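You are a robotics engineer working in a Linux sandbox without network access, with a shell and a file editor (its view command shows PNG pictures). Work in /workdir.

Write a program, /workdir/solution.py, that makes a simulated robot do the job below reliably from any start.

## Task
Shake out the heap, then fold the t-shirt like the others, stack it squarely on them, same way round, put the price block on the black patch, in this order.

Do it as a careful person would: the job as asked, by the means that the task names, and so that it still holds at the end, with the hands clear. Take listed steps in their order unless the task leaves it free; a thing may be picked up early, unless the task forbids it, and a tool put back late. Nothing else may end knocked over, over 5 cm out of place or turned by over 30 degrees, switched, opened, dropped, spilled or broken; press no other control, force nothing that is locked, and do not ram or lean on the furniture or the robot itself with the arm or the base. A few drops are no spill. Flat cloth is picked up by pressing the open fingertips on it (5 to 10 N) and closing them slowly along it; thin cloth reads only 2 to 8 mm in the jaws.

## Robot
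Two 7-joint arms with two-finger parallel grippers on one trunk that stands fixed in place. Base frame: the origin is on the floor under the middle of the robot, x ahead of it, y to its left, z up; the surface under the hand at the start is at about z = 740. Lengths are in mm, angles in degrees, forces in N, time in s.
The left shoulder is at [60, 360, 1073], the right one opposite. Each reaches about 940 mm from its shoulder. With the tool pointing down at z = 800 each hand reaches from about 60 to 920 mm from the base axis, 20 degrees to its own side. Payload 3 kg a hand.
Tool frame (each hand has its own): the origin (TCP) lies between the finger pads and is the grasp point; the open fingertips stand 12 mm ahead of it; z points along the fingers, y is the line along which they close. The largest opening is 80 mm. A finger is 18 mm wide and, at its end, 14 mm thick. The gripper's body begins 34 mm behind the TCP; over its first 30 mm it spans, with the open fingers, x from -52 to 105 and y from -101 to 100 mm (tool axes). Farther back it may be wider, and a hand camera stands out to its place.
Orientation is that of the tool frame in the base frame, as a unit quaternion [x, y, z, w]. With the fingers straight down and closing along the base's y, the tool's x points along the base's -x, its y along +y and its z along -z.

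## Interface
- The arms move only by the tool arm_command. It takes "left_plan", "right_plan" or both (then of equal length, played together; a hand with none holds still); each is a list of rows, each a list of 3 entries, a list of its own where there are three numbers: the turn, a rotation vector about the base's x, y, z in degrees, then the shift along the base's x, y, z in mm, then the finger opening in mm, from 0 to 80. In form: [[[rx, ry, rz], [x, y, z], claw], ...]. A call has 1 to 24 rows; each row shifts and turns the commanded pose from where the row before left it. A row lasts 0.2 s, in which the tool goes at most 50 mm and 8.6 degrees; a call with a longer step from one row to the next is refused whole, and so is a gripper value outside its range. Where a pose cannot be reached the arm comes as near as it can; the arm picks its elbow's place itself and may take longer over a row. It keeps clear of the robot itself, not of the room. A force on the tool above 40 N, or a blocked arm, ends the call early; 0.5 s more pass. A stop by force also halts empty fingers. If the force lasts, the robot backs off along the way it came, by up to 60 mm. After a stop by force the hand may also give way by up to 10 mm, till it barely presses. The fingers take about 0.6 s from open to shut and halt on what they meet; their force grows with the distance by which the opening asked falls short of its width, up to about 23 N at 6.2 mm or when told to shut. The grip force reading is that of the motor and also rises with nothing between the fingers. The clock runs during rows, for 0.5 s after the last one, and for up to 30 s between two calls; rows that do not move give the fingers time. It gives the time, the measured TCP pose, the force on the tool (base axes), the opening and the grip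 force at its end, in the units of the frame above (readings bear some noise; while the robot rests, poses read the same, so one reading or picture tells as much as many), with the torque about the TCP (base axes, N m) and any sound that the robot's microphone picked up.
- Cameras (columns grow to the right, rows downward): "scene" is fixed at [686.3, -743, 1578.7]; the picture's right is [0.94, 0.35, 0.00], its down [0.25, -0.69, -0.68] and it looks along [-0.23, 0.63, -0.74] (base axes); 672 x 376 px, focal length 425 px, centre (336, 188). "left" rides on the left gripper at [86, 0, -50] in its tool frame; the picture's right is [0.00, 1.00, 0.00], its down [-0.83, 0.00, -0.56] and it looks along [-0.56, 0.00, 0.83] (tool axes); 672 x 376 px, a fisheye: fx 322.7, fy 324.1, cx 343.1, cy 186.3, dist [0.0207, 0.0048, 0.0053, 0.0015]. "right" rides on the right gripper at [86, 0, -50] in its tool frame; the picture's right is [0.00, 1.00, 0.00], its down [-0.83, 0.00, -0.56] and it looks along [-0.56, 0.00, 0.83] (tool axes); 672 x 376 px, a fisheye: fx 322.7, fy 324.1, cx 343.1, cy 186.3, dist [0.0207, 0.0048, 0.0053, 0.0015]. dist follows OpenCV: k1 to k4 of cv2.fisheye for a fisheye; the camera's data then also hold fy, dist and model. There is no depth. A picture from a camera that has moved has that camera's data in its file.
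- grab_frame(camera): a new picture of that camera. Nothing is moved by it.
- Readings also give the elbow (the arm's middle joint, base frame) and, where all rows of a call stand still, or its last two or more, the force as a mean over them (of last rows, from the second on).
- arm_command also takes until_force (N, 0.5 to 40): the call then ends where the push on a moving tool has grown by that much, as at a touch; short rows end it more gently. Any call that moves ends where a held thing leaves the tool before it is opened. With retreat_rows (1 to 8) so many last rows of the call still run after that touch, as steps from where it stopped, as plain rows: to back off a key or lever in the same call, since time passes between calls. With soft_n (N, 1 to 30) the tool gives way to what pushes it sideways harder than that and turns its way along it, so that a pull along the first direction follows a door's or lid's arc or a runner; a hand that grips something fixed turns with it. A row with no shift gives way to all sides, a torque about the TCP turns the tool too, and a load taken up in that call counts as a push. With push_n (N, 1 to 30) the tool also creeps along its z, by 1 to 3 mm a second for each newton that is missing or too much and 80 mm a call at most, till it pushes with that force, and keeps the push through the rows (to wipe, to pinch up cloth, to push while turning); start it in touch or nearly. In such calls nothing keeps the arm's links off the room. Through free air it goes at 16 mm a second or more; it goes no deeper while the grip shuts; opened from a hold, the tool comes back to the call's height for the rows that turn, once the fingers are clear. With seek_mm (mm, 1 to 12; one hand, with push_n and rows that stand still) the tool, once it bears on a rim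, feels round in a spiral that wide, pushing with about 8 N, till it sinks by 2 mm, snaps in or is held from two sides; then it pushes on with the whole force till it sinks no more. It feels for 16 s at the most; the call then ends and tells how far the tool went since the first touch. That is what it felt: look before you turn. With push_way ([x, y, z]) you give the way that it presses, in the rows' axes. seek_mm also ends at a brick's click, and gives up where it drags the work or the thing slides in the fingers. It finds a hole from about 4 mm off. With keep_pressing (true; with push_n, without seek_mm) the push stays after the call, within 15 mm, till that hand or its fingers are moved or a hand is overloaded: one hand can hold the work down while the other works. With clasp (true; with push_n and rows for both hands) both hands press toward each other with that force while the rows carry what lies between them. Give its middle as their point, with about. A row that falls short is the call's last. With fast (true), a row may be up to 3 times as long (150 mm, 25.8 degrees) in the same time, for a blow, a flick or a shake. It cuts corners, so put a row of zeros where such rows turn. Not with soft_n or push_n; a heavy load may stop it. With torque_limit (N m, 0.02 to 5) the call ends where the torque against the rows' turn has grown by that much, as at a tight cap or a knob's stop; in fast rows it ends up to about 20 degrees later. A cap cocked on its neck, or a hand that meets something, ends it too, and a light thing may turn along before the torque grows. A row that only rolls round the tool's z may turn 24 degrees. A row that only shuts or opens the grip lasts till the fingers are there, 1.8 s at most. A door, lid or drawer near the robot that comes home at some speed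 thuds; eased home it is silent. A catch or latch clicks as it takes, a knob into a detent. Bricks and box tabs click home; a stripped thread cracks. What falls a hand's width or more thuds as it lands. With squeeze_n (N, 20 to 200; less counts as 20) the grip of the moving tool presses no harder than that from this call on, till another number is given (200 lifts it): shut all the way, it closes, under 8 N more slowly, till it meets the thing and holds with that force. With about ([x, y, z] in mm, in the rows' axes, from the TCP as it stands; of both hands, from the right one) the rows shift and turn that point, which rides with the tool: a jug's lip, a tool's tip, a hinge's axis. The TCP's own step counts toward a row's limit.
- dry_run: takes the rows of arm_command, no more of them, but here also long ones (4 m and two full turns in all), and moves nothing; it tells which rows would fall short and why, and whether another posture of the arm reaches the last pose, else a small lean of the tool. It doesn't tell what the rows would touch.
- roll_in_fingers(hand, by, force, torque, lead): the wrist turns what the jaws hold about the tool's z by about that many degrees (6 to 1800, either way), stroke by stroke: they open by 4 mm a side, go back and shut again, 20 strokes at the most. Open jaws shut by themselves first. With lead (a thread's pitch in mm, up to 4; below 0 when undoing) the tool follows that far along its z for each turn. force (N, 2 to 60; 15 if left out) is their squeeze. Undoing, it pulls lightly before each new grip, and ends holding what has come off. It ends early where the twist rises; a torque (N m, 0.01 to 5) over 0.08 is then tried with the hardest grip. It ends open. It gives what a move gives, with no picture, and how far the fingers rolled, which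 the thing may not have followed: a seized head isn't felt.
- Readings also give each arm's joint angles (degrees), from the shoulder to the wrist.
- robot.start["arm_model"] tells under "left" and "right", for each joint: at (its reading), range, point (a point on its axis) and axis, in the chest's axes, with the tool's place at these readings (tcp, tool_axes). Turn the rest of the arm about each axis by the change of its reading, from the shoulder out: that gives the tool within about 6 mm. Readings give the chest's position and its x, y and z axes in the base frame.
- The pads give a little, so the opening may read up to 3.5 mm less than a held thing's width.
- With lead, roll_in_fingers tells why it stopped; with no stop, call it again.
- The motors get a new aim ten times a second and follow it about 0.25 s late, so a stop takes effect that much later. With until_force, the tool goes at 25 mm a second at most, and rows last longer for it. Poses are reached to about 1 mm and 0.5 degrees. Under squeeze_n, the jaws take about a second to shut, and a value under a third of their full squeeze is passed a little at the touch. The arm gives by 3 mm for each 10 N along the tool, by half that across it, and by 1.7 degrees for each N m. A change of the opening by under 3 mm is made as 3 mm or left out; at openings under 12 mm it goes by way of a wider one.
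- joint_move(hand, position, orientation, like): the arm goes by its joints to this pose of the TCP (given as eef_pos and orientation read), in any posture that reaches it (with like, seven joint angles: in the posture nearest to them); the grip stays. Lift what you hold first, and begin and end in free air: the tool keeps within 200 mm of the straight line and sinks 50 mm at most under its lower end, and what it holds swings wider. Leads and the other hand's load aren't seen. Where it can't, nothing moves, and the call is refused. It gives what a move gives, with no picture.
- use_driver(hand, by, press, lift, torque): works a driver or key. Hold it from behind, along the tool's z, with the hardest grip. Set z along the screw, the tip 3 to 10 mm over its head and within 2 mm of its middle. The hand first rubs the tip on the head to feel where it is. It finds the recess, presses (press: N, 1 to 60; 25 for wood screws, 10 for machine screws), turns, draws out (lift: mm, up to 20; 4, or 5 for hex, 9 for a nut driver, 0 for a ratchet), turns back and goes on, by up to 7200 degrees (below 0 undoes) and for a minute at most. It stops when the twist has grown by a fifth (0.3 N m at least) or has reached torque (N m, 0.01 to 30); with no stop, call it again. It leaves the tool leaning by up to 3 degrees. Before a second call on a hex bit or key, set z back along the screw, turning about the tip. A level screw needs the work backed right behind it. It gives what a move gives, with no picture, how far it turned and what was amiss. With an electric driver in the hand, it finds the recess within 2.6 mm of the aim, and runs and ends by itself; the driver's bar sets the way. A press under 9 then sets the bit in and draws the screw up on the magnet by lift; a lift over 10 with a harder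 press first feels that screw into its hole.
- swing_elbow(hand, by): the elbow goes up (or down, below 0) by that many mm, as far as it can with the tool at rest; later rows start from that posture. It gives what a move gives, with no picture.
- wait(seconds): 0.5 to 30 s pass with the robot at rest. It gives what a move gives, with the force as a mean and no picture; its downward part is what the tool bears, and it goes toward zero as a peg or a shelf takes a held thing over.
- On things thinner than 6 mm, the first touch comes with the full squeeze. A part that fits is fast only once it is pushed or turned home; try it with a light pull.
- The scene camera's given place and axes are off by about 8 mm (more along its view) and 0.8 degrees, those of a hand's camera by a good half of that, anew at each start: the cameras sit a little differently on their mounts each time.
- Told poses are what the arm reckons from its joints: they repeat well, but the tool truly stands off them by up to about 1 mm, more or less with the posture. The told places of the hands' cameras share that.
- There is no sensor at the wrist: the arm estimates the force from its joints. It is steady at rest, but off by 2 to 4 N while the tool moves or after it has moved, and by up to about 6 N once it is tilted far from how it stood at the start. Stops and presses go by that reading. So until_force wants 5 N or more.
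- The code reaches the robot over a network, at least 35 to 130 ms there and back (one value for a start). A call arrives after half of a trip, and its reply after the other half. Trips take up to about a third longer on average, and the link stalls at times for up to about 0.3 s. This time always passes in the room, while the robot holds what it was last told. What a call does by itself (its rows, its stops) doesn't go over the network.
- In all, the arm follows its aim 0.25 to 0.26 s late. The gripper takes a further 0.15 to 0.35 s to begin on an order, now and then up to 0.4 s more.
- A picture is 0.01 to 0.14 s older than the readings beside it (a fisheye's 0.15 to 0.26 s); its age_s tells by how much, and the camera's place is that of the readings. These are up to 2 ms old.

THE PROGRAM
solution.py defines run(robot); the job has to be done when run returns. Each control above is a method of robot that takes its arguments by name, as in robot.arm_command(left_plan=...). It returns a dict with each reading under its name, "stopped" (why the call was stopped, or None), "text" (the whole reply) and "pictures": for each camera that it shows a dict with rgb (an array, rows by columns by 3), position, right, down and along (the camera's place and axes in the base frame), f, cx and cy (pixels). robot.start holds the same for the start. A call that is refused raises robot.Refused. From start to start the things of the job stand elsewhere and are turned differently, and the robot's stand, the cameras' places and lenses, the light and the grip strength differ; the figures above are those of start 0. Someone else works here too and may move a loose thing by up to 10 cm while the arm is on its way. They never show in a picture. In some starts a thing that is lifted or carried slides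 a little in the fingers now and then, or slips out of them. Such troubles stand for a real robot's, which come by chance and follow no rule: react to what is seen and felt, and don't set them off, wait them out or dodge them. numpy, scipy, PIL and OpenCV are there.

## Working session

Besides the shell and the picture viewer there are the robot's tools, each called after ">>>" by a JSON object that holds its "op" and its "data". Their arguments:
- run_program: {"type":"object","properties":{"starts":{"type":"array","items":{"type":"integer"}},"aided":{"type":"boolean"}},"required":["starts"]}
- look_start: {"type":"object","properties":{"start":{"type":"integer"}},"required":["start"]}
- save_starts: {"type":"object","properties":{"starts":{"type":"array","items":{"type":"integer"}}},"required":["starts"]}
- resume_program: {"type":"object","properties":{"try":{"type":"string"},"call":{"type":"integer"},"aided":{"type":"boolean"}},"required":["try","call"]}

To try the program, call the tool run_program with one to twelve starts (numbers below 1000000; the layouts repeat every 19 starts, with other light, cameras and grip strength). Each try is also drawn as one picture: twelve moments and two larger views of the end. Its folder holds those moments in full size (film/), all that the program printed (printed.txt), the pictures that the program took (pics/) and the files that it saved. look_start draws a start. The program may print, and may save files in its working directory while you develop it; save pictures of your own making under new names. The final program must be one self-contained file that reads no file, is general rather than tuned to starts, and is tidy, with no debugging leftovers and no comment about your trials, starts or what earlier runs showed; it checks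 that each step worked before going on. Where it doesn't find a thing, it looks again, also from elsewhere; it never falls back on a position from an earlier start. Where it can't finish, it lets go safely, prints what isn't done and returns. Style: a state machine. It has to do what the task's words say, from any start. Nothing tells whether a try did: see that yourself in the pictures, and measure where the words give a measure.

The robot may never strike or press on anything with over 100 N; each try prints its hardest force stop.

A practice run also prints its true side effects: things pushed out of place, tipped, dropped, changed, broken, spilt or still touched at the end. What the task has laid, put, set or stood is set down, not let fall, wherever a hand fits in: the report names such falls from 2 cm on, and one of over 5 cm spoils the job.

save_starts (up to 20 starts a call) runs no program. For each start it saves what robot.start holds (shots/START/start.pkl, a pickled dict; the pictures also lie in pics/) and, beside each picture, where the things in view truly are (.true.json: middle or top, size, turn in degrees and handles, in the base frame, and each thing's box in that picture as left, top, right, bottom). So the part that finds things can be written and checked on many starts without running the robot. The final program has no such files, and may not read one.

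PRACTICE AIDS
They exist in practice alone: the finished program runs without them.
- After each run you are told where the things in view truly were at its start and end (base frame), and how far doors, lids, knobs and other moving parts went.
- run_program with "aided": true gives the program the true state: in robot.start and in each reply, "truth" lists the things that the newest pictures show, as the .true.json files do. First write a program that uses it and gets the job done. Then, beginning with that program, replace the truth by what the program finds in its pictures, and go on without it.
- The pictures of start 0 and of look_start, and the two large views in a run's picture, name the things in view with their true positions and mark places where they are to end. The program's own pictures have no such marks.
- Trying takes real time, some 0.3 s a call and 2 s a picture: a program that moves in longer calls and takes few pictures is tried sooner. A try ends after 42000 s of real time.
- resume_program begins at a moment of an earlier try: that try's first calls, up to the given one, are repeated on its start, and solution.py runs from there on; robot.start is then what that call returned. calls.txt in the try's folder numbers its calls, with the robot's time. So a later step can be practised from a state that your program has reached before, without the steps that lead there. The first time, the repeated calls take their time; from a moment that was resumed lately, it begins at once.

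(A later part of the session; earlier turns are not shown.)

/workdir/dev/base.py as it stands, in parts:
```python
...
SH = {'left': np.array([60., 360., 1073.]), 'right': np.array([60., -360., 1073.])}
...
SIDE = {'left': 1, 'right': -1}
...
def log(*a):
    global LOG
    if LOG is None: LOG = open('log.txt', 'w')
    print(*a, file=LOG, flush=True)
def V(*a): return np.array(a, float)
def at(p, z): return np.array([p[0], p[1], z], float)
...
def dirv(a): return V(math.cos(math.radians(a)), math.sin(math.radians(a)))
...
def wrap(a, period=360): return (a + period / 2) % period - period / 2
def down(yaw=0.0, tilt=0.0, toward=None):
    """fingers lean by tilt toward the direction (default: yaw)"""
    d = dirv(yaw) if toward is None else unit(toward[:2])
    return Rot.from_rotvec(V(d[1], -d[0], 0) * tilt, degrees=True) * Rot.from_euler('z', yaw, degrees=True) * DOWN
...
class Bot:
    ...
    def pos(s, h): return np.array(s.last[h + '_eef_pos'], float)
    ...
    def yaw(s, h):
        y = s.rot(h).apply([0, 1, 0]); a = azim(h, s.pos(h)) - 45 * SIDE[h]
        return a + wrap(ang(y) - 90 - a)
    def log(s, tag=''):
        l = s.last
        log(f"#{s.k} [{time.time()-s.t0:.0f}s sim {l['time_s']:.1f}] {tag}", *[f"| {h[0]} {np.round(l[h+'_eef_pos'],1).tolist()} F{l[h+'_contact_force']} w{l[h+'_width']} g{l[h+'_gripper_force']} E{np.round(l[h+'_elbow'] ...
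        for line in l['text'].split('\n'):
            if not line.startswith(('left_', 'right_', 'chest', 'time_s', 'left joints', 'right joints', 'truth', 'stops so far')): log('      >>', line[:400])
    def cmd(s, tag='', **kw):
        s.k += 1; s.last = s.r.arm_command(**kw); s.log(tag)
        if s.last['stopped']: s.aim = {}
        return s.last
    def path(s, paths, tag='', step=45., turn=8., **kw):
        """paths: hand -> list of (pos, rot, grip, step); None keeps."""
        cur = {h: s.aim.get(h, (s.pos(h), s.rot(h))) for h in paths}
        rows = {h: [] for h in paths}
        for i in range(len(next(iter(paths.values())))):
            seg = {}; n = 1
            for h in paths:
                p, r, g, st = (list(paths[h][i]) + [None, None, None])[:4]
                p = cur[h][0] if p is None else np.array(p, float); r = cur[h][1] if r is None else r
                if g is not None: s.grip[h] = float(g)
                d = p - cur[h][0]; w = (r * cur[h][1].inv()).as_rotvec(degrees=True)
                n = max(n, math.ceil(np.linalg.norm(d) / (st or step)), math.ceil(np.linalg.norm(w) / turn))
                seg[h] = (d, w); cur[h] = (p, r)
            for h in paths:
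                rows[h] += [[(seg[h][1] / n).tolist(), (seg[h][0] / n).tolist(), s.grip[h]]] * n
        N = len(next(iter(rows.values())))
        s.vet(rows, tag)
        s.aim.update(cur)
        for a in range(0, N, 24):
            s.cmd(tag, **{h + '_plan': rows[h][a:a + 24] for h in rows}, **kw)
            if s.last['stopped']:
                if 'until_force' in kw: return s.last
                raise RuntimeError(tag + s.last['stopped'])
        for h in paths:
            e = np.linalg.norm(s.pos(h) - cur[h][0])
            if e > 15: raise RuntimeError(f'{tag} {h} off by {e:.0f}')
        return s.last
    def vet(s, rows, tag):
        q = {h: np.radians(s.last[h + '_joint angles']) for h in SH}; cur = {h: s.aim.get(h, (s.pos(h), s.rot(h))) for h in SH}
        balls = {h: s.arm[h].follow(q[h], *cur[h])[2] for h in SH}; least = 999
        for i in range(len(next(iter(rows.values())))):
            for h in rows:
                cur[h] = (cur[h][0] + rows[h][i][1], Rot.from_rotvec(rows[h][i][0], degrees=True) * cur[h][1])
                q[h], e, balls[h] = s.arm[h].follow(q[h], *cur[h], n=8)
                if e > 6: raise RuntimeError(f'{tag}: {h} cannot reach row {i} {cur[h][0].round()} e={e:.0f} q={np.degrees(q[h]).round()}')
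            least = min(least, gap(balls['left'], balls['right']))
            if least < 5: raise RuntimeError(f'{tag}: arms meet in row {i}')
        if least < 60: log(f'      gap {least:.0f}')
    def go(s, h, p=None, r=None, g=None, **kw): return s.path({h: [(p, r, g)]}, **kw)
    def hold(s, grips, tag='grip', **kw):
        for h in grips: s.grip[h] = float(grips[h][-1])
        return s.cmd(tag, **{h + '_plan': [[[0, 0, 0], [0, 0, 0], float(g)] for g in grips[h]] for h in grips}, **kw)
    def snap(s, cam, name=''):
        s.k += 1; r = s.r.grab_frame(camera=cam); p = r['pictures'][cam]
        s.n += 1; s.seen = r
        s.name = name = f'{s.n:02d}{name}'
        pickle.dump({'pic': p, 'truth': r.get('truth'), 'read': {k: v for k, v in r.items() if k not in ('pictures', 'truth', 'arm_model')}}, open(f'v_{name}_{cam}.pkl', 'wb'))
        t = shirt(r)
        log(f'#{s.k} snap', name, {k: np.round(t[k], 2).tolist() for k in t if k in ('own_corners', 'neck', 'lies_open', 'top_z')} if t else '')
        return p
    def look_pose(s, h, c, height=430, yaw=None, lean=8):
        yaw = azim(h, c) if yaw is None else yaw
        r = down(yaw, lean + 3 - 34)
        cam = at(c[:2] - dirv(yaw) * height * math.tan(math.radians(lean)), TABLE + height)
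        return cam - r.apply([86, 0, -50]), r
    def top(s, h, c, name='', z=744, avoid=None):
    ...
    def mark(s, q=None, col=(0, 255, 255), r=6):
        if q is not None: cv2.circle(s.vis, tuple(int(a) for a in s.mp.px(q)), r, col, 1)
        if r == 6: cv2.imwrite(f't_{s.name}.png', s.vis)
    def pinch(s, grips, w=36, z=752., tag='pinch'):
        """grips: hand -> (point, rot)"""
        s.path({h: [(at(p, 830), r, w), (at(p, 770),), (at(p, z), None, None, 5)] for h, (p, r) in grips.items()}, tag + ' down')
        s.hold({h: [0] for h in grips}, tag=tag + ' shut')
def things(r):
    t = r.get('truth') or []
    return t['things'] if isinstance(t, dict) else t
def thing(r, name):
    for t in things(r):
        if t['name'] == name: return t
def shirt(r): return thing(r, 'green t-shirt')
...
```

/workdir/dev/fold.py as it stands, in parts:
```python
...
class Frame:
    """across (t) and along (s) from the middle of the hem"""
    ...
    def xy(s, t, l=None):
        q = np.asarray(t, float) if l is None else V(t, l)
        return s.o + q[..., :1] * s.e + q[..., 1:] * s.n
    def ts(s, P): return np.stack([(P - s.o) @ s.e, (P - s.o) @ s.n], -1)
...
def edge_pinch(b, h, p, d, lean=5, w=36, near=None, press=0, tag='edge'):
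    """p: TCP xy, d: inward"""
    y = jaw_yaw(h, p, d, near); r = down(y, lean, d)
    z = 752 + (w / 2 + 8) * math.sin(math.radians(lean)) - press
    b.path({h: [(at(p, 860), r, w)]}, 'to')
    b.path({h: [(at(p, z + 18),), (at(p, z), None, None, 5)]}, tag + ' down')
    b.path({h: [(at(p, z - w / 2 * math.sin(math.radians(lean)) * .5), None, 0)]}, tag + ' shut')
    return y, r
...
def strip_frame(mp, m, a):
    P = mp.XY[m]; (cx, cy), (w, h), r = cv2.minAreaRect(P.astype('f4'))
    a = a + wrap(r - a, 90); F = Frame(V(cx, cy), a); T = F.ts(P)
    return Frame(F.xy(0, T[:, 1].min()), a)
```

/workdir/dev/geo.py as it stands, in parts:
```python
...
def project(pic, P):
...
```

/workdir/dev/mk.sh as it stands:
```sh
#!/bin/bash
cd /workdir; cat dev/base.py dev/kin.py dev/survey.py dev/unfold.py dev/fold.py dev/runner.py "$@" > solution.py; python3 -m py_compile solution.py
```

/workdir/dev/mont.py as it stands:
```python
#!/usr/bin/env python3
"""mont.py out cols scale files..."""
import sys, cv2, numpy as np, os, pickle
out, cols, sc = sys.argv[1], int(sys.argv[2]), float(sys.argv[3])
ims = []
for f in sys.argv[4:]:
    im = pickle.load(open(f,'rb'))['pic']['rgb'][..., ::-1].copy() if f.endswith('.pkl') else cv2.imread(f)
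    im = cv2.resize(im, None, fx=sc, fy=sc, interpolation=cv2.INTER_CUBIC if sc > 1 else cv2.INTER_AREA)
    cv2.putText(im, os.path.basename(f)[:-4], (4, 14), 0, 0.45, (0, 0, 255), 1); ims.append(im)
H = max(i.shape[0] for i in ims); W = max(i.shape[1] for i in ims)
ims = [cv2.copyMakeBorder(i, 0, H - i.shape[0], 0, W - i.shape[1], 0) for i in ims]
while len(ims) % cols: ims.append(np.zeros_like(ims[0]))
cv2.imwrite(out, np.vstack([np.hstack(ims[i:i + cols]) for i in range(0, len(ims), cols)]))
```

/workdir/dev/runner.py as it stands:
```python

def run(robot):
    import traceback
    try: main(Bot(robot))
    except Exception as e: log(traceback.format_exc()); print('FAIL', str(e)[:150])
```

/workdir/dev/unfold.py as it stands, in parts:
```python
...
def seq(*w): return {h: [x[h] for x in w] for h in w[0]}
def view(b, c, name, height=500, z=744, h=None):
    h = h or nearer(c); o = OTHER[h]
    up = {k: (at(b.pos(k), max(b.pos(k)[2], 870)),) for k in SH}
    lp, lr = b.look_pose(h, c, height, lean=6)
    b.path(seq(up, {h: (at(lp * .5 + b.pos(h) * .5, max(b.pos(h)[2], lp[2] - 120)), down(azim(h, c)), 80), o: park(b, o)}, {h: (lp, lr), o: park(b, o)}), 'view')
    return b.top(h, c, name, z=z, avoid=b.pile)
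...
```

```bash
cd /workdir; python3 - <<'EOF'
s=open('dev/base.py').read()
s=s.replace("        s.vet(rows, tag)\n","""        try: s.vet(rows, tag)
        except RuntimeError as e:
            s.k += 1; t = s.r.dry_run(**{h + '_plan': rows[h][:24] for h in rows})['text']; log('   VET', e, '| dry:', t[:300])
            if 'fall short' in t: raise
""")
s=s.replace("""E{np.round(l[h+'_elbow']).astype(int).tolist()}\"""","""E{np.round(l[h+'_elbow']).astype(int).tolist()} q{np.round(l[h+'_joint angles']).astype(int).tolist()}\"""")
open('dev/base.py','w').write(s)
EOF
dev/mk.sh dev/e16.py
```

```text
(no output)
```

>>> {"op": "resume_program", "data": {"try": "015_start2", "call": 45, "aided": true}}

```text
start 2: the program ran to its end; ended at 141 s after 22 calls; force stops 0; side effects: none; picture: runs/018_start2/film.png
truly, at the start (base frame, mm): green t-shirt middle [664.0, 80.0, 775.0], its own corners (two of the hem, then the upper outer ends) [[580.0, 27.0, 742.0], [669.0, 44.0, 741.0], [756.0, 38.0, 741.0], [599.0, 161.0, 741.0]], the middle of its top edge [743.0, 150.0, 748.0], 23% lying open; price block middle [315.0, -329.0, 755.0], turned -98.0 degrees; black patch top [337.0, -526.0, 754.0], turned -98.0 degrees; folded green t-shirt middle [499.0, -553.0, 782.0], turned -97.0 degrees; pine display board middle [455.0, -543.0, 747.0], turned -98.0 degrees; folded green t-shirt middle [504.0, -549.0, 762.0], turned -99.0 degrees
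truly, at the end (base frame, mm): green t-shirt middle [480.0, -562.0, 807.0], its own corners (two of the hem, then the upper outer ends) [[549.0, -512.0, 810.0], [555.0, -660.0, 776.0], [494.0, -525.0, 798.0], [493.0, -582.0, 805.0]], the middle of its top edge [571.0, -567.0, 797.0], 28% lying open; price block middle [315.0, -329.0, 755.0], turned -98.0 degrees; black patch top [337.0, -526.0, 754.0], turned -98.0 degrees; folded green t-shirt middle [499.0, -553.0, 782.0], turned -97.0 degrees; folded green t-shirt middle [504.0, -549.0, 762.0], turned -99.0 degrees; pine display board middle [455.0, -543.0, 747.0], turned -98.0 degrees
```

```bash
cd /workdir; R=runs/018_start2; grep -E 'snap|shut|^\[|^\{|fit|Error|>>|gap|VET|half' $R/log.txt | cut -c1-330;  python3 dev/mont.py /tmp/a.png 3 .8 $R/v_0[2-9]*.pkl
```

```text
#1 snap 01strip {'top_z': 768.0, 'own_corners': [[323.0, -85.0, 744.0], [300.0, 68.0, 749.0], [600.0, 4.0, 757.0], [593.0, 61.0, 750.0]], 'lies_open': 0.59, 'neck': [679.0, 41.0, 742.0]}
[301.08297162  -9.12229003] 7.594643592834473 386.7110455584077 201.02101817722857
   VET pinch down: arms meet in row 6 | dry: every row is in reach
#5 [42s sim 101.8] pinch shut | l [300.2, 79.1, 756.2] F[-2.6, 1.6, 7.5] w4.3 g37.3 E[239, 243, 1320] q[21, 28, 33, 161, 35, -22, -67] | r [324.5, -94.7, 757.6] F[-1.4, -1.0, 7.9] w3.2 g36.4 E[204, -217, 1329] q[39, 24, 15, 144, 115, -1, -161]
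#6 [113s sim 106.0] half | l [628.6, 115.2, 772.3] F[-0.8, -0.2, -0.6] w4.1 g37.6 E[307, 281, 1272] q[15, 38, 8, 117, 13, 16, -74] | r [651.2, -47.1, 773.1] F[-1.1, -0.5, -0.3] w3.2 g37.3 E[305, -229, 1245] q[28, 44, -1, 103, 24, 26, -90]
#9 snap 02packet {'top_z': 790.0, 'own_corners': [[662.0, -34.0, 759.0], [660.0, 108.0, 762.0], [581.0, -3.0, 756.0], [580.0, 55.0, 748.0]], 'lies_open': 0.28, 'neck': [663.0, 30.0, 742.0]}
[485.5919138    9.30461783] 6.418786525726318 [192.16279323 189.60393543] [ 1.45150685 93.54390877]
#12 [282s sim 123.0] edge shut | l [443.8, 427.0, 1020.4] F[-1.4, 1.4, 0.3] w24.1 g0.0 E[6, 361, 1395] q[-6, -24, -4, 152, -2, 52, 2] | r [498.8, 10.0, 758.8] F[0.8, -0.5, 6.1] w9.7 g3.3 E[227, -173, 1282] q[52, 36, -10, 125, -1, 11, -52]
#14 snap 03hang {'top_z': 1033.0, 'own_corners': [[679.0, -27.0, 854.0], [673.0, 92.0, 839.0], [656.0, 0.0, 939.0], [635.0, 55.0, 925.0]], 'lies_open': 0.13, 'neck': [669.0, 21.0, 838.0]}
#17 snap 04over {'top_z': 1041.0, 'own_corners': [[569.0, -519.0, 856.0], [567.0, -624.0, 834.0], [593.0, -533.0, 945.0], [596.0, -591.0, 930.0]], 'lies_open': 0.12, 'neck': [582.0, -541.0, 843.0]}
#19 snap 05laid {'top_z': 843.0, 'own_corners': [[546.0, -512.0, 811.0], [555.0, -657.0, 777.0], [491.0, -524.0, 798.0], [489.0, -581.0, 806.0]], 'lies_open': 0.27, 'neck': [569.0, -566.0, 799.0]}
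#22 snap 06pile {'top_z': 842.0, 'own_corners': [[549.0, -512.0, 810.0], [555.0, -660.0, 776.0], [494.0, -525.0, 798.0], [493.0, -582.0, 805.0]], 'lies_open': 0.28, 'neck': [571.0, -567.0, 797.0]}
{'name': 'green t-shirt', 'centre': [480.0, -562.0, 807.0], 'corners': [[400.0, -642.0, 807.0], [555.0, -660.0, 776.0], [540.0, -473.0, 808.0], [434.0, -463.0, 807.0]], 'top_z': 842.0, 'own_corners': [[549.0, -512.0, 810.0], [555.0, -660.0, 776.0], [494.0, -525.0, 798.0], [493.0, -582.0, 805.0]], 'lies_open': 0.28, 'neck': [571.
```

```bash
cd /workdir; cat > dev/zoom.py <<'EOF'
#!/usr/bin/env python3
"""zoom.py out cols half z files... : top-down crop round the shirt (truth centre), with the pile's outline"""
import sys, pickle, os; sys.path.insert(0,'/workdir/dev')
from geo import *
out, cols, half, z = sys.argv[1], int(sys.argv[2]), int(sys.argv[3]), float(sys.argv[4]); ims=[]; N=min(400,1600//cols)
for f in sys.argv[5:]:
    d=pickle.load(open(f,'rb')); T=d['truth']; T=T['things'] if isinstance(T,dict) else T
    t=[x for x in T if x['name']=='green t-shirt'][0]; c=np.array(t['centre']); res=2*half/N
    X,Y=np.meshgrid(c[0]+half-np.arange(N)*res,c[1]+half-np.arange(N)*res,indexing='ij')
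    u,v=project(d['pic'],np.dstack([X,Y,np.full(X.shape,z or c[2])]))
    im=cv2.remap(np.ascontiguousarray(d['pic']['rgb'][...,::-1]),u.astype('f4'),v.astype('f4'),cv2.INTER_CUBIC); im=np.clip(im*1.5,0,255).astype('u1')
    for p in T:
        if p['name']=='folded green t-shirt' and p['centre'][2]>772:
            a=np.radians(p['yaw']); e=np.array([np.cos(a),np.sin(a)]); n=np.array([-e[1],e[0]])
            P=np.array([p['centre'][:2]+e*90*i+n*99.5*j for i,j in ((1,1),(1,-1),(-1,-1),(-1,1))]); cv2.polylines(im,[((c[:2]+half-P)/res)[:,::-1].astype('i4')],True,(0,0,255))
    cv2.putText(im,f.split('/')[-2][-8:]+' '+os.path.basename(f)[2:-4]+' '+str(int(t['top_z'])),(3,12),0,.42,(255,0,0),1); ims.append(im)
while len(ims)%cols: ims.append(np.zeros_like(ims[0]))
cv2.imwrite(out,np.vstack([np.hstack(ims[i:i+cols]) for i in range(0,len(ims),cols)]))
EOF
python3 dev/zoom.py /tmp/b.png 4 150 0 runs/018_start2/v_02* runs/018_start2/v_06* runs/016_start2/v_06* runs/013_start0/v_02*; python3 - <<'EOF'
import cv2,pickle,numpy as np
L=lambda f:pickle.load(open('runs/018_start2/'+f,'rb'))['pic']['rgb'][...,::-1]
a=cv2.imread('/tmp/b.png'); r=lambda im:cv2.resize(im,(400,400),interpolation=cv2.INTER_CUBIC)
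b=np.hstack([r(L('v_03hang_scene.pkl')[50:200,380:530]),r(L('v_04over_scene.pkl')[226:376,240:390]),cv2.resize(L('v_05laid_right.pkl'),(800,400))])
cv2.imwrite('/tmp/a.png',np.vstack([a,b]))
EOF
```

```text
(no output)
```

View /tmp/a.png

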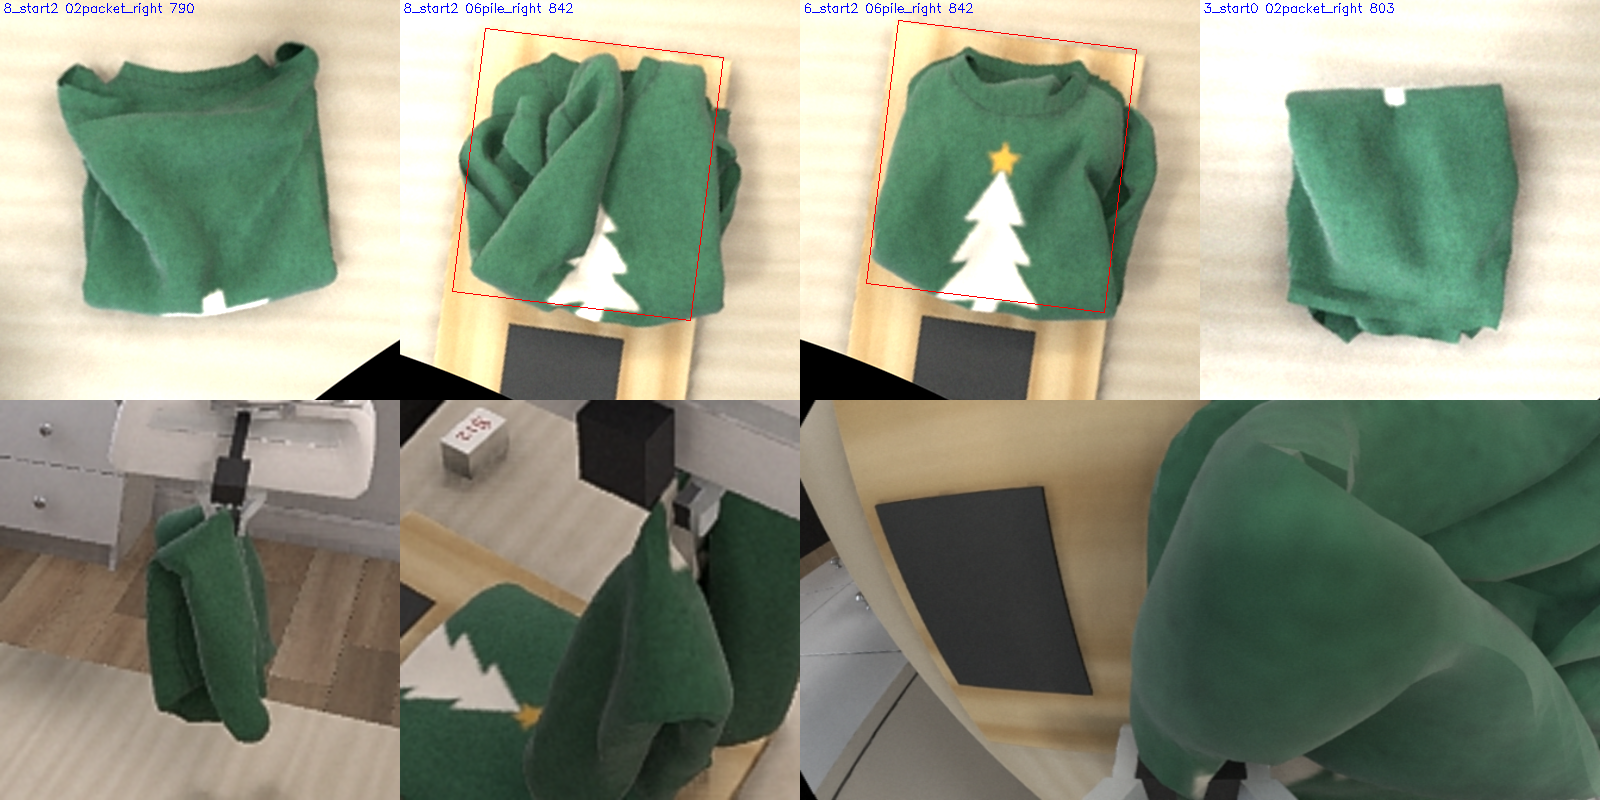

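```bash
cd /workdir
cat > dev/e17.py <<'EOF'

def main(b):
    b.C, b.a, b.pile = V(530, -10), 0, V(507, -560); h0 = max(SH, key=lambda h: b.pos(h)[2]); v = dirv(b.a + 90)
    mp, m, w = b.top(h0, b.C, 'strip', avoid=b.pile, z=748)
    F = strip_frame(mp, m, 8); P = mp.XY[m]; T = F.ts(P); L = T[:, 1].max(); log(F.o, F.a, L, np.ptp(T[:, 0]))
    t0 = T[T[:, 1] < 60, 0].mean(); top = T[(T[:, 1] > L - 70) & (T[:, 1] < L - 35)]; t1 = (top[:, 0].min() + top[:, 0].max()) / 2
    g = {}
    for sg in (-1, 1):
        h = 'left' if (F.e * sg) @ v > 0 else 'right'
        t = t1 + sg * 78; s = T[np.abs(T[:, 0] - t) < 6, 1].max() - 11
        lean = -F.e * sg * 14 - F.n * 4; y = F.a - 90 * SIDE[h]
        g[h] = (F.xy(t, s), down(y, np.linalg.norm(lean), lean), F.xy(t0 + sg * 80, L - s - 14)); log(t, s)
    b.path(seq({h: (at(g[h][0] - F.n * 50 + v * SIDE[h] * 80, 950), g[h][1], 36) for h in SH}), 'to')
    b.pinch({h: (g[h][0], g[h][1]) for h in SH}, z=755)
    paths = {}
    for h, (p, r, q) in g.items():
        R = np.linalg.norm(q - p) / 2
        paths[h] = [(at(p + (q - p) * f, 755 + 13 * f + .85 * R * k), None, None, 35) for f, k in ((.12, .45), (.3, .82), (.5, 1), (.7, .85), (.88, .5), (1, 0))]
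    b.path(paths, 'half')
    b.path({h: [(None, None, 24), (None,), (at(g[h][2] - F.n * 8, 790),), (at(g[h][2] - F.n * 8, 850),), (at(g[h][2] + F.n * 80 + v * SIDE[h] * 80, 900),)] for h in SH}, 'off')
    mp, m, w = view(b, F.xy(0, 100), 'packet', h='right', height=350, z=758)
    G = strip_frame(mp, m, F.a + 180); T = G.ts(mp.XY[m]); log(G.o, G.a, np.ptp(T, axis=0), T.mean(0))
    h = 'right'; p = G.xy(T[:, 0].mean(), 12); b.mark(p)
    y, r = edge_pinch(b, h, p, G.n, 10, 50, near=90); b.hold({h: [0]})
    b.path({h: [(at(p + G.n * 190 * f, 755 + 190 * k), down(y, 10 + 20 * f, G.n), None, 35) for f, k in ((.1, .4), (.3, .7), (.5, .92), (.6, 1.1), (.3, 1.45))]}, 'lift')
    b.snap('scene', 'hang')
    b.path({h: [(V(560, -100, 1030), down(0, 30, dirv(90)))], 'left': [(V(520, 240, 980), down(-85, 40), 80)]}, 'turn'); b.snap('scene', 'hang'); b.snap('left', 'hang')
    Q = Frame(V(499, -553) - dirv(-7) * 100, -7); y = Q.a - 90
    b.path({h: [(at(Q.xy(0, 190), 1030), down(y, 20, Q.n))]}, 'carry'); b.snap('scene', 'over')
    b.path({h: [(at(Q.xy(0, s), z), down(y, t, Q.n), None, 25) for s, z, t in ((200, 985, 20), (175, 962, 18), (115, 912, 15), (55, 858, 10), (18, 815, 8))]}, 'lay')
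    b.path({h: [(None, None, 30), (None,), (at(Q.xy(0, 8), 835),), (at(Q.xy(0, 15), 900), down(y))]}, 'off')
    b.go(h, *b.look_pose(h, Q.xy(0, 100), 380, lean=6), 80)
    b.top(h, Q.xy(0, 100), 'pile', z=810); log(shirt(b.seen))
EOF
dev/mk.sh dev/e17.py
```

```text
(no output)
```

>>> {"op": "resume_program", "data": {"try": "015_start2", "call": 45, "aided": true}}

```text
start 2: the program ran to its end; ended at 147 s after 23 calls; force stops 0; side effects: none; picture: runs/019_start2/film.png
truly, at the start (base frame, mm): green t-shirt middle [664.0, 80.0, 775.0], its own corners (two of the hem, then the upper outer ends) [[580.0, 27.0, 742.0], [669.0, 44.0, 741.0], [756.0, 38.0, 741.0], [599.0, 161.0, 741.0]], the middle of its top edge [743.0, 150.0, 748.0], 23% lying open; price block middle [315.0, -329.0, 755.0], turned -98.0 degrees; black patch top [337.0, -526.0, 754.0], turned -98.0 degrees; folded green t-shirt middle [499.0, -553.0, 782.0], turned -97.0 degrees; pine display board middle [455.0, -543.0, 747.0], turned -98.0 degrees; folded green t-shirt middle [504.0, -549.0, 762.0], turned -99.0 degrees
truly, at the end (base frame, mm): green t-shirt middle [510.0, -558.0, 811.0], its own corners (two of the hem, then the upper outer ends) [[542.0, -532.0, 794.0], [554.0, -573.0, 794.0], [549.0, -610.0, 794.0], [589.0, -555.0, 794.0]], the middle of its top edge [592.0, -575.0, 794.0], 27% lying open; price block middle [315.0, -329.0, 755.0], turned -98.0 degrees; black patch top [337.0, -526.0, 754.0], turned -98.0 degrees; folded green t-shirt middle [499.0, -553.0, 782.0], turned -97.0 degrees; folded green t-shirt middle [504.0, -549.0, 762.0], turned -99.0 degrees; pine display board middle [455.0, -543.0, 747.0], turned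 -98.0 degrees
```

```bash
cd /workdir; R=runs/019_start2; grep -E 'snap|grip|^\[|Error|>>|VET' $R/log.txt | cut -c1-250; python3 dev/zoom.py /tmp/b.png 4 150 0 $R/v_*packet* $R/v_*pile*; python3 dev/mont.py /tmp/c.png 4 .595 $R/v_*hang* $R/v_*over*; python3 -c "
import cv2,numpy as np
a,b=cv2.imread('/tmp/b.png'),cv2.imread('/tmp/c.png'); cv2.imwrite('/tmp/a.png',np.vstack([a,cv2.resize(b,(1600,b.shape[0]))]))"
```

```text
#1 snap 01strip {'top_z': 768.0, 'own_corners': [[323.0, -85.0, 744.0], [300.0, 68.0, 749.0], [600.0, 4.0, 757.0], [593.0, 61.0, 750.0]], 'lies_open': 0.59, 'neck': [679.0, 41.0, 742.0]}
[301.08297162  -9.12229003] 7.594643592834473 386.7110455584077 201.02101817722857
#8 snap 02packet {'top_z': 782.0, 'own_corners': [[339.0, -85.0, 744.0], [311.0, 67.0, 750.0], [333.0, 92.0, 746.0], [336.0, 15.0, 747.0]], 'lies_open': 0.31, 'neck': [318.0, -7.0, 754.0]}
[479.85440736  10.2022081 ] 189.46232223510742 [219.30824908 193.00441109] [-1.03944141 93.76980648]
#12 [249s sim 127.0] grip | l [444.2, 427.5, 1021.0] F[-1.2, -0.5, 0.0] w24.1 g0.2 E[30, 251, 1379] q[-48, -30, 38, 151, 22, 56, -17] | r [468.6, 7.0, 759.1] F[-1.4, 0.2, 7.6] w4.0 g36.2 E[345, -335, 1230] q[-7, 51, 47, 116, -46, 46, -30]
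#14 snap 03hang {'top_z': 1038.0, 'own_corners': [[446.0, -31.0, 828.0], [443.0, 20.0, 832.0], [434.0, 56.0, 821.0], [395.0, 2.0, 849.0]], 'lies_open': 0.16, 'neck': [380.0, 9.0, 834.0]}
#16 snap 04hang {'top_z': 1037.0, 'own_corners': [[538.0, -128.0, 825.0], [569.0, -125.0, 829.0], [609.0, -127.0, 816.0], [567.0, -84.0, 845.0]], 'lies_open': 0.15, 'neck': [578.0, -71.0, 835.0]}
#17 snap 05hang {'top_z': 1037.0, 'own_corners': [[538.0, -129.0, 826.0], [569.0, -126.0, 830.0], [608.0, -127.0, 816.0], [567.0, -85.0, 845.0]], 'lies_open': 0.15, 'neck': [579.0, -72.0, 835.0]}
#19 snap 06over {'top_z': 1038.0, 'own_corners': [[552.0, -530.0, 826.0], [557.0, -570.0, 830.0], [557.0, -609.0, 815.0], [594.0, -565.0, 839.0]], 'lies_open': 0.15, 'neck': [605.0, -582.0, 833.0]}
#23 snap 07pile {'top_z': 837.0, 'own_corners': [[542.0, -532.0, 794.0], [554.0, -573.0, 794.0], [549.0, -610.0, 794.0], [589.0, -555.0, 794.0]], 'lies_open': 0.27, 'neck': [592.0, -575.0, 794.0]}
```

View /tmp/a.png

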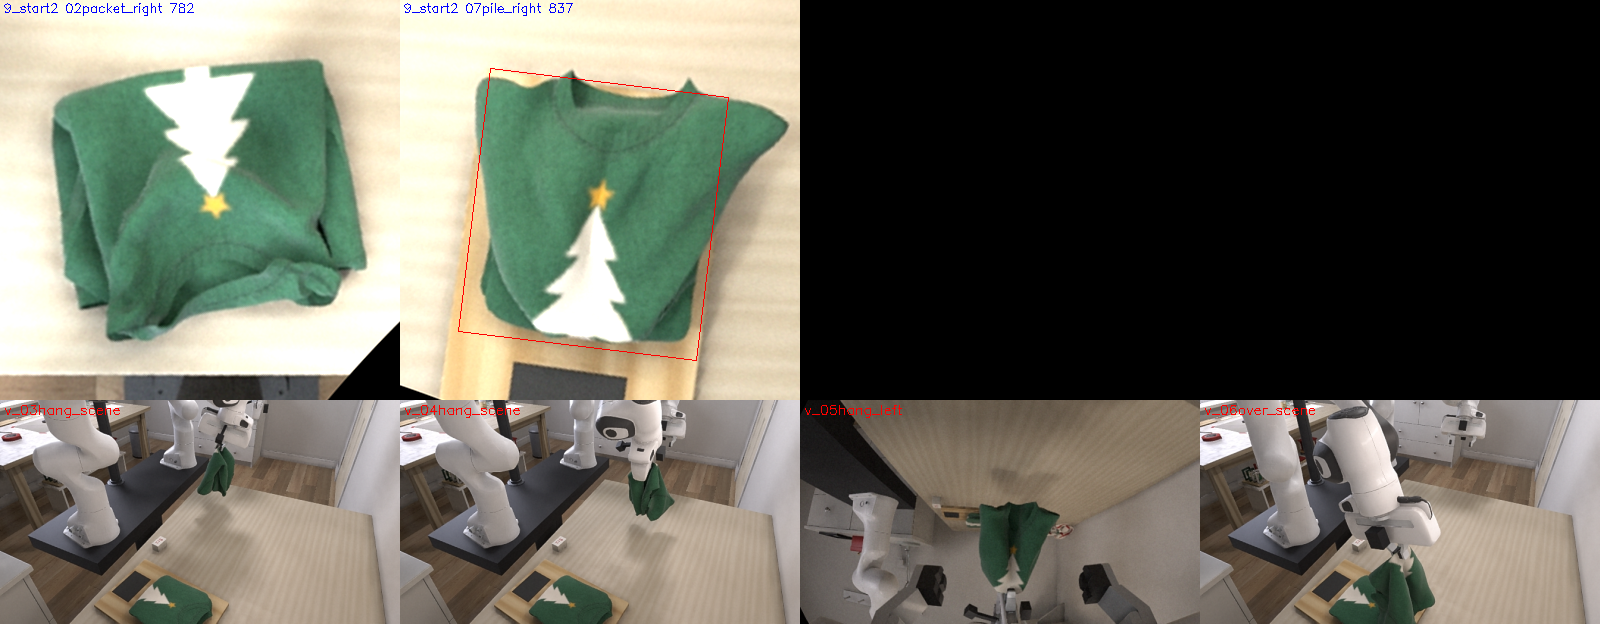

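```bash
cd /workdir
cat > dev/e18.py <<'EOF'

def board(b):
    t = thing(b.seen, 'pine display board'); a = wrap(t['yaw'] + 90, 180)
    p = thing(b.seen, 'folded green t-shirt')
    log('   board', t['centre'], a, [(x['centre'], x['yaw']) for x in things(b.seen) if x['name'].startswith(('folded', 'price'))])
    return Frame(V(*t['centre'][:2]) - dirv(a) * 165, a)
def main(b):
    h = 'right'
    b.path({h: [(V(500, -250, 1150), down(0))], 'left': [(V(400, 420, 1050), down(0))]}); b.snap(h); B = board(b)
    for N, sgn in ((12, 1), (24, -1), (24, 1), (18, -1)):
        p = B.xy(0, 40)
        b.path({h: [(at(p, 900), down(B.a), 80), (at(p, 785),), (at(p, 767), None, None, 5)]}, 'down')
        b.cmd('press', right_plan=[[[0, 0, 0], [0, 0, 0], 80]] * 5, push_n=N)
        d = dirv(B.a) * 45 if sgn > 0 else V(0, 0); e = -B.e * 120 * sgn
        rows = ([[[0, 0, 0], [*(d / 4), 0], 80]] * 4 if sgn > 0 else []) + [[[0, 0, -2 * sgn], [*(e / 10), 0], 80]] * 10 + ([[[0, 0, 0], [*(-dirv(B.a + 20) * 45 / 4), 0], 80]] * 4 if sgn < 0 else [])
        b.cmd('drag', right_plan=rows, push_n=N); b.aim = {}
        want = b.pos(h)[:2]; y = b.yaw(h)
        b.path({h: [(at(want, 900),), b.look_pose(h, want + dirv(y) * 120, 380, yaw=y, lean=10)]}); b.snap(h); B = board(b)
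        log('N', N, 'slip', (B.xy(0, 40) - want).round(), round(B.a - y, 1))
EOF
dev/mk.sh dev/e18.py
```

```text
(no output)
```

>>> {"op": "run_program", "data": {"starts": [0,8,15], "aided": true}}

```text
start 0: the program ran to its end; ended at 26 s after 13 calls; force stops 1, the hardest at 40 N; side effects: none; picture: runs/020_start0/film.png
truly, at the start (base frame, mm): green t-shirt middle [748.0, 158.0, 775.0], its own corners (two of the hem, then the upper outer ends) [[649.0, 172.0, 742.0], [728.0, 127.0, 741.0], [791.0, 66.0, 741.0], [750.0, 262.0, 741.0]], the middle of its top edge [853.0, 161.0, 748.0], 23% lying open; price block middle [343.0, -235.0, 755.0], turned -92.0 degrees; black patch top [413.0, -412.0, 754.0], turned -90.0 degrees; folded green t-shirt middle [578.0, -417.0, 782.0], turned -89.0 degrees; pine display board middle [533.0, -413.0, 747.0], turned -90.0 degrees; folded green t-shirt middle [584.0, -411.0, 762.0], turned -92.0 degrees
truly, at the end (base frame, mm): green t-shirt middle [748.0, 158.0, 775.0], its own corners (two of the hem, then the upper outer ends) [[649.0, 172.0, 742.0], [728.0, 127.0, 741.0], [791.0, 66.0, 741.0], [750.0, 262.0, 741.0]], the middle of its top edge [853.0, 161.0, 748.0], 23% lying open; price block middle [343.0, -235.0, 755.0], turned -92.0 degrees; black patch top [380.0, -408.0, 754.0], turned -91.0 degrees; pine display board middle [500.0, -410.0, 747.0], turned -91.0 degrees; folded green t-shirt middle [545.0, -415.0, 782.0], turned -90.0 degrees; folded green t-shirt middle [551.0, -409.0, 762.0], turned -92.0 degrees
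FAIL downstopped in row 12 (right hand): the force on the tool passed its limit at 40 N (the readings are from after the stop); the commanded pose is now t

start 8: the program ran to its end; ended at 3 s after 2 calls; force stops 0; side effects: none; picture: runs/020_start8/film.png
truly, at the start (base frame, mm): green t-shirt middle [678.0, 419.0, 775.0], its own corners (two of the hem, then the upper outer ends) [[634.0, 330.0, 742.0], [701.0, 391.0, 741.0], [779.0, 432.0, 741.0], [580.0, 454.0, 741.0]], the middle of its top edge [708.0, 520.0, 748.0], 23% lying open; price block middle [631.0, -215.0, 755.0], turned -20.0 degrees; black patch top [800.0, -281.0, 754.0], turned -54.0 degrees; pine display board middle [897.0, -211.0, 747.0], turned -54.0 degrees; folded green t-shirt middle [936.0, -188.0, 782.0], turned -53.0 degrees; folded green t-shirt middle [937.0, -182.0, 762.0], turned -56.0 degrees
truly, at the end (base frame, mm): green t-shirt middle [678.0, 419.0, 775.0], its own corners (two of the hem, then the upper outer ends) [[634.0, 330.0, 742.0], [701.0, 391.0, 741.0], [779.0, 432.0, 741.0], [580.0, 454.0, 741.0]], the middle of its top edge [708.0, 520.0, 748.0], 23% lying open; price block middle [631.0, -215.0, 755.0], turned -20.0 degrees; black patch top [800.0, -281.0, 754.0], turned -54.0 degrees
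FAIL 'NoneType' object is not subscriptable

start 15: the program ran to its end; ended at 3 s after 2 calls; force stops 0; side effects: none; picture: runs/020_start15/film.png
truly, at the start (base frame, mm): green t-shirt middle [654.0, 406.0, 775.0], its own corners (two of the hem, then the upper outer ends) [[594.0, 326.0, 742.0], [671.0, 374.0, 741.0], [755.0, 400.0, 741.0], [563.0, 458.0, 741.0]], the middle of its top edge [701.0, 500.0, 748.0], 23% lying open; price block middle [647.0, -201.0, 755.0], turned -23.0 degrees; black patch top [827.0, -314.0, 754.0], turned -35.0 degrees; folded green t-shirt middle [925.0, -181.0, 782.0], turned -34.0 degrees; pine display board middle [896.0, -216.0, 747.0], turned -35.0 degrees; folded green t-shirt middle [921.0, -172.0, 762.0], turned -37.0 degrees
truly, at the end (base frame, mm): green t-shirt middle [654.0, 406.0, 775.0], its own corners (two of the hem, then the upper outer ends) [[594.0, 326.0, 742.0], [671.0, 374.0, 741.0], [755.0, 400.0, 741.0], [563.0, 458.0, 741.0]], the middle of its top edge [701.0, 500.0, 748.0], 23% lying open; price block middle [647.0, -201.0, 755.0], turned -23.0 degrees; black patch top [827.0, -314.0, 754.0], turned -35.0 degrees
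FAIL 'NoneType' object is not subscriptable
```

```bash
cd /workdir; for R in runs/020_*; do echo $R; grep -E 'board|press|drag|slip|Error|>>|VET' $R/log.txt | sed 's/| l .*| r/|/' | cut -c1-190; done
```

```text
runs/020_start0
   board [533.0, -413.0, 747.0] 0.0 [([343.0, -235.0, 755.0], -92.0), ([578.0, -417.0, 782.0], -89.0), ([584.0, -411.0, 762.0], -92.0)]
#4 [7s sim 7.2] press | [407.5, -413.1, 766.3] F[-3.6, -1.2, 12.7] w80.0 g0.0 E[226, -378, 1354] q[-6, 16, -1, 162, 8, 2, -14]
#5 [13s sim 10.6] drag | [454.9, -294.2, 766.4] F[2.2, -4.2, 11.0] w79.6 g0.1 E[236, -307, 1343] q[20, 20, -6, 153, 16, 7, 18]
   board [571.0, -339.0, 747.0] -17.0 [([343.0, -235.0, 755.0], -92.0), ([613.0, -356.0, 782.0], -106.0), ([617.0, -353.0, 762.0], -109.0)]
N 12 slip [-3. -8.] 2.9
#9 [21s sim 17.6] press | [449.4, -301.6, 766.1] F[-6.6, 1.1, 22.3] w79.8 g0.0 E[235, -309, 1344] q[19, 19, -7, 154, 18, 7, 12]
#10 [27s sim 20.9] drag | [372.5, -419.3, 765.2] F[0.7, 2.7, 27.5] w80.0 g0.1 E[215, -394, 1358] q[-15, 14, 5, 167, 8, -1, -20]
   board [500.0, -410.0, 747.0] -1.0 [([343.0, -235.0, 755.0], -92.0), ([545.0, -415.0, 782.0], -90.0), ([551.0, -409.0, 762.0], -92.0)]
N 24 slip [ 3. 11.] -3.8
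      >> stopped in row 12 (right hand): the force on the tool passed its limit at 40 N (the readings are from after the stop); the commanded pose is now the measured one
    raise RuntimeError(tag + s.last['stopped'])
RuntimeError: downstopped in row 12 (right hand): the force on the tool passed its limit at 40 N (the readings are from after the stop); the commanded pose is now the measured one
runs/020_start15
    b.path({h: [(V(500, -250, 1150), down(0))], 'left': [(V(400, 420, 1050), down(0))]}); b.snap(h); B = board(b)
  File "solution.py", line 458, in board
    t = thing(b.seen, 'pine display board'); a = wrap(t['yaw'] + 90, 180)
TypeError: 'NoneType' object is not subscriptable
runs/020_start8
    b.path({h: [(V(500, -250, 1150), down(0))], 'left': [(V(400, 420, 1050), down(0))]}); b.snap(h); B = board(b)
  File "solution.py", line 458, in board
    t = thing(b.seen, 'pine display board'); a = wrap(t['yaw'] + 90, 180)
TypeError: 'NoneType' object is not subscriptable
```

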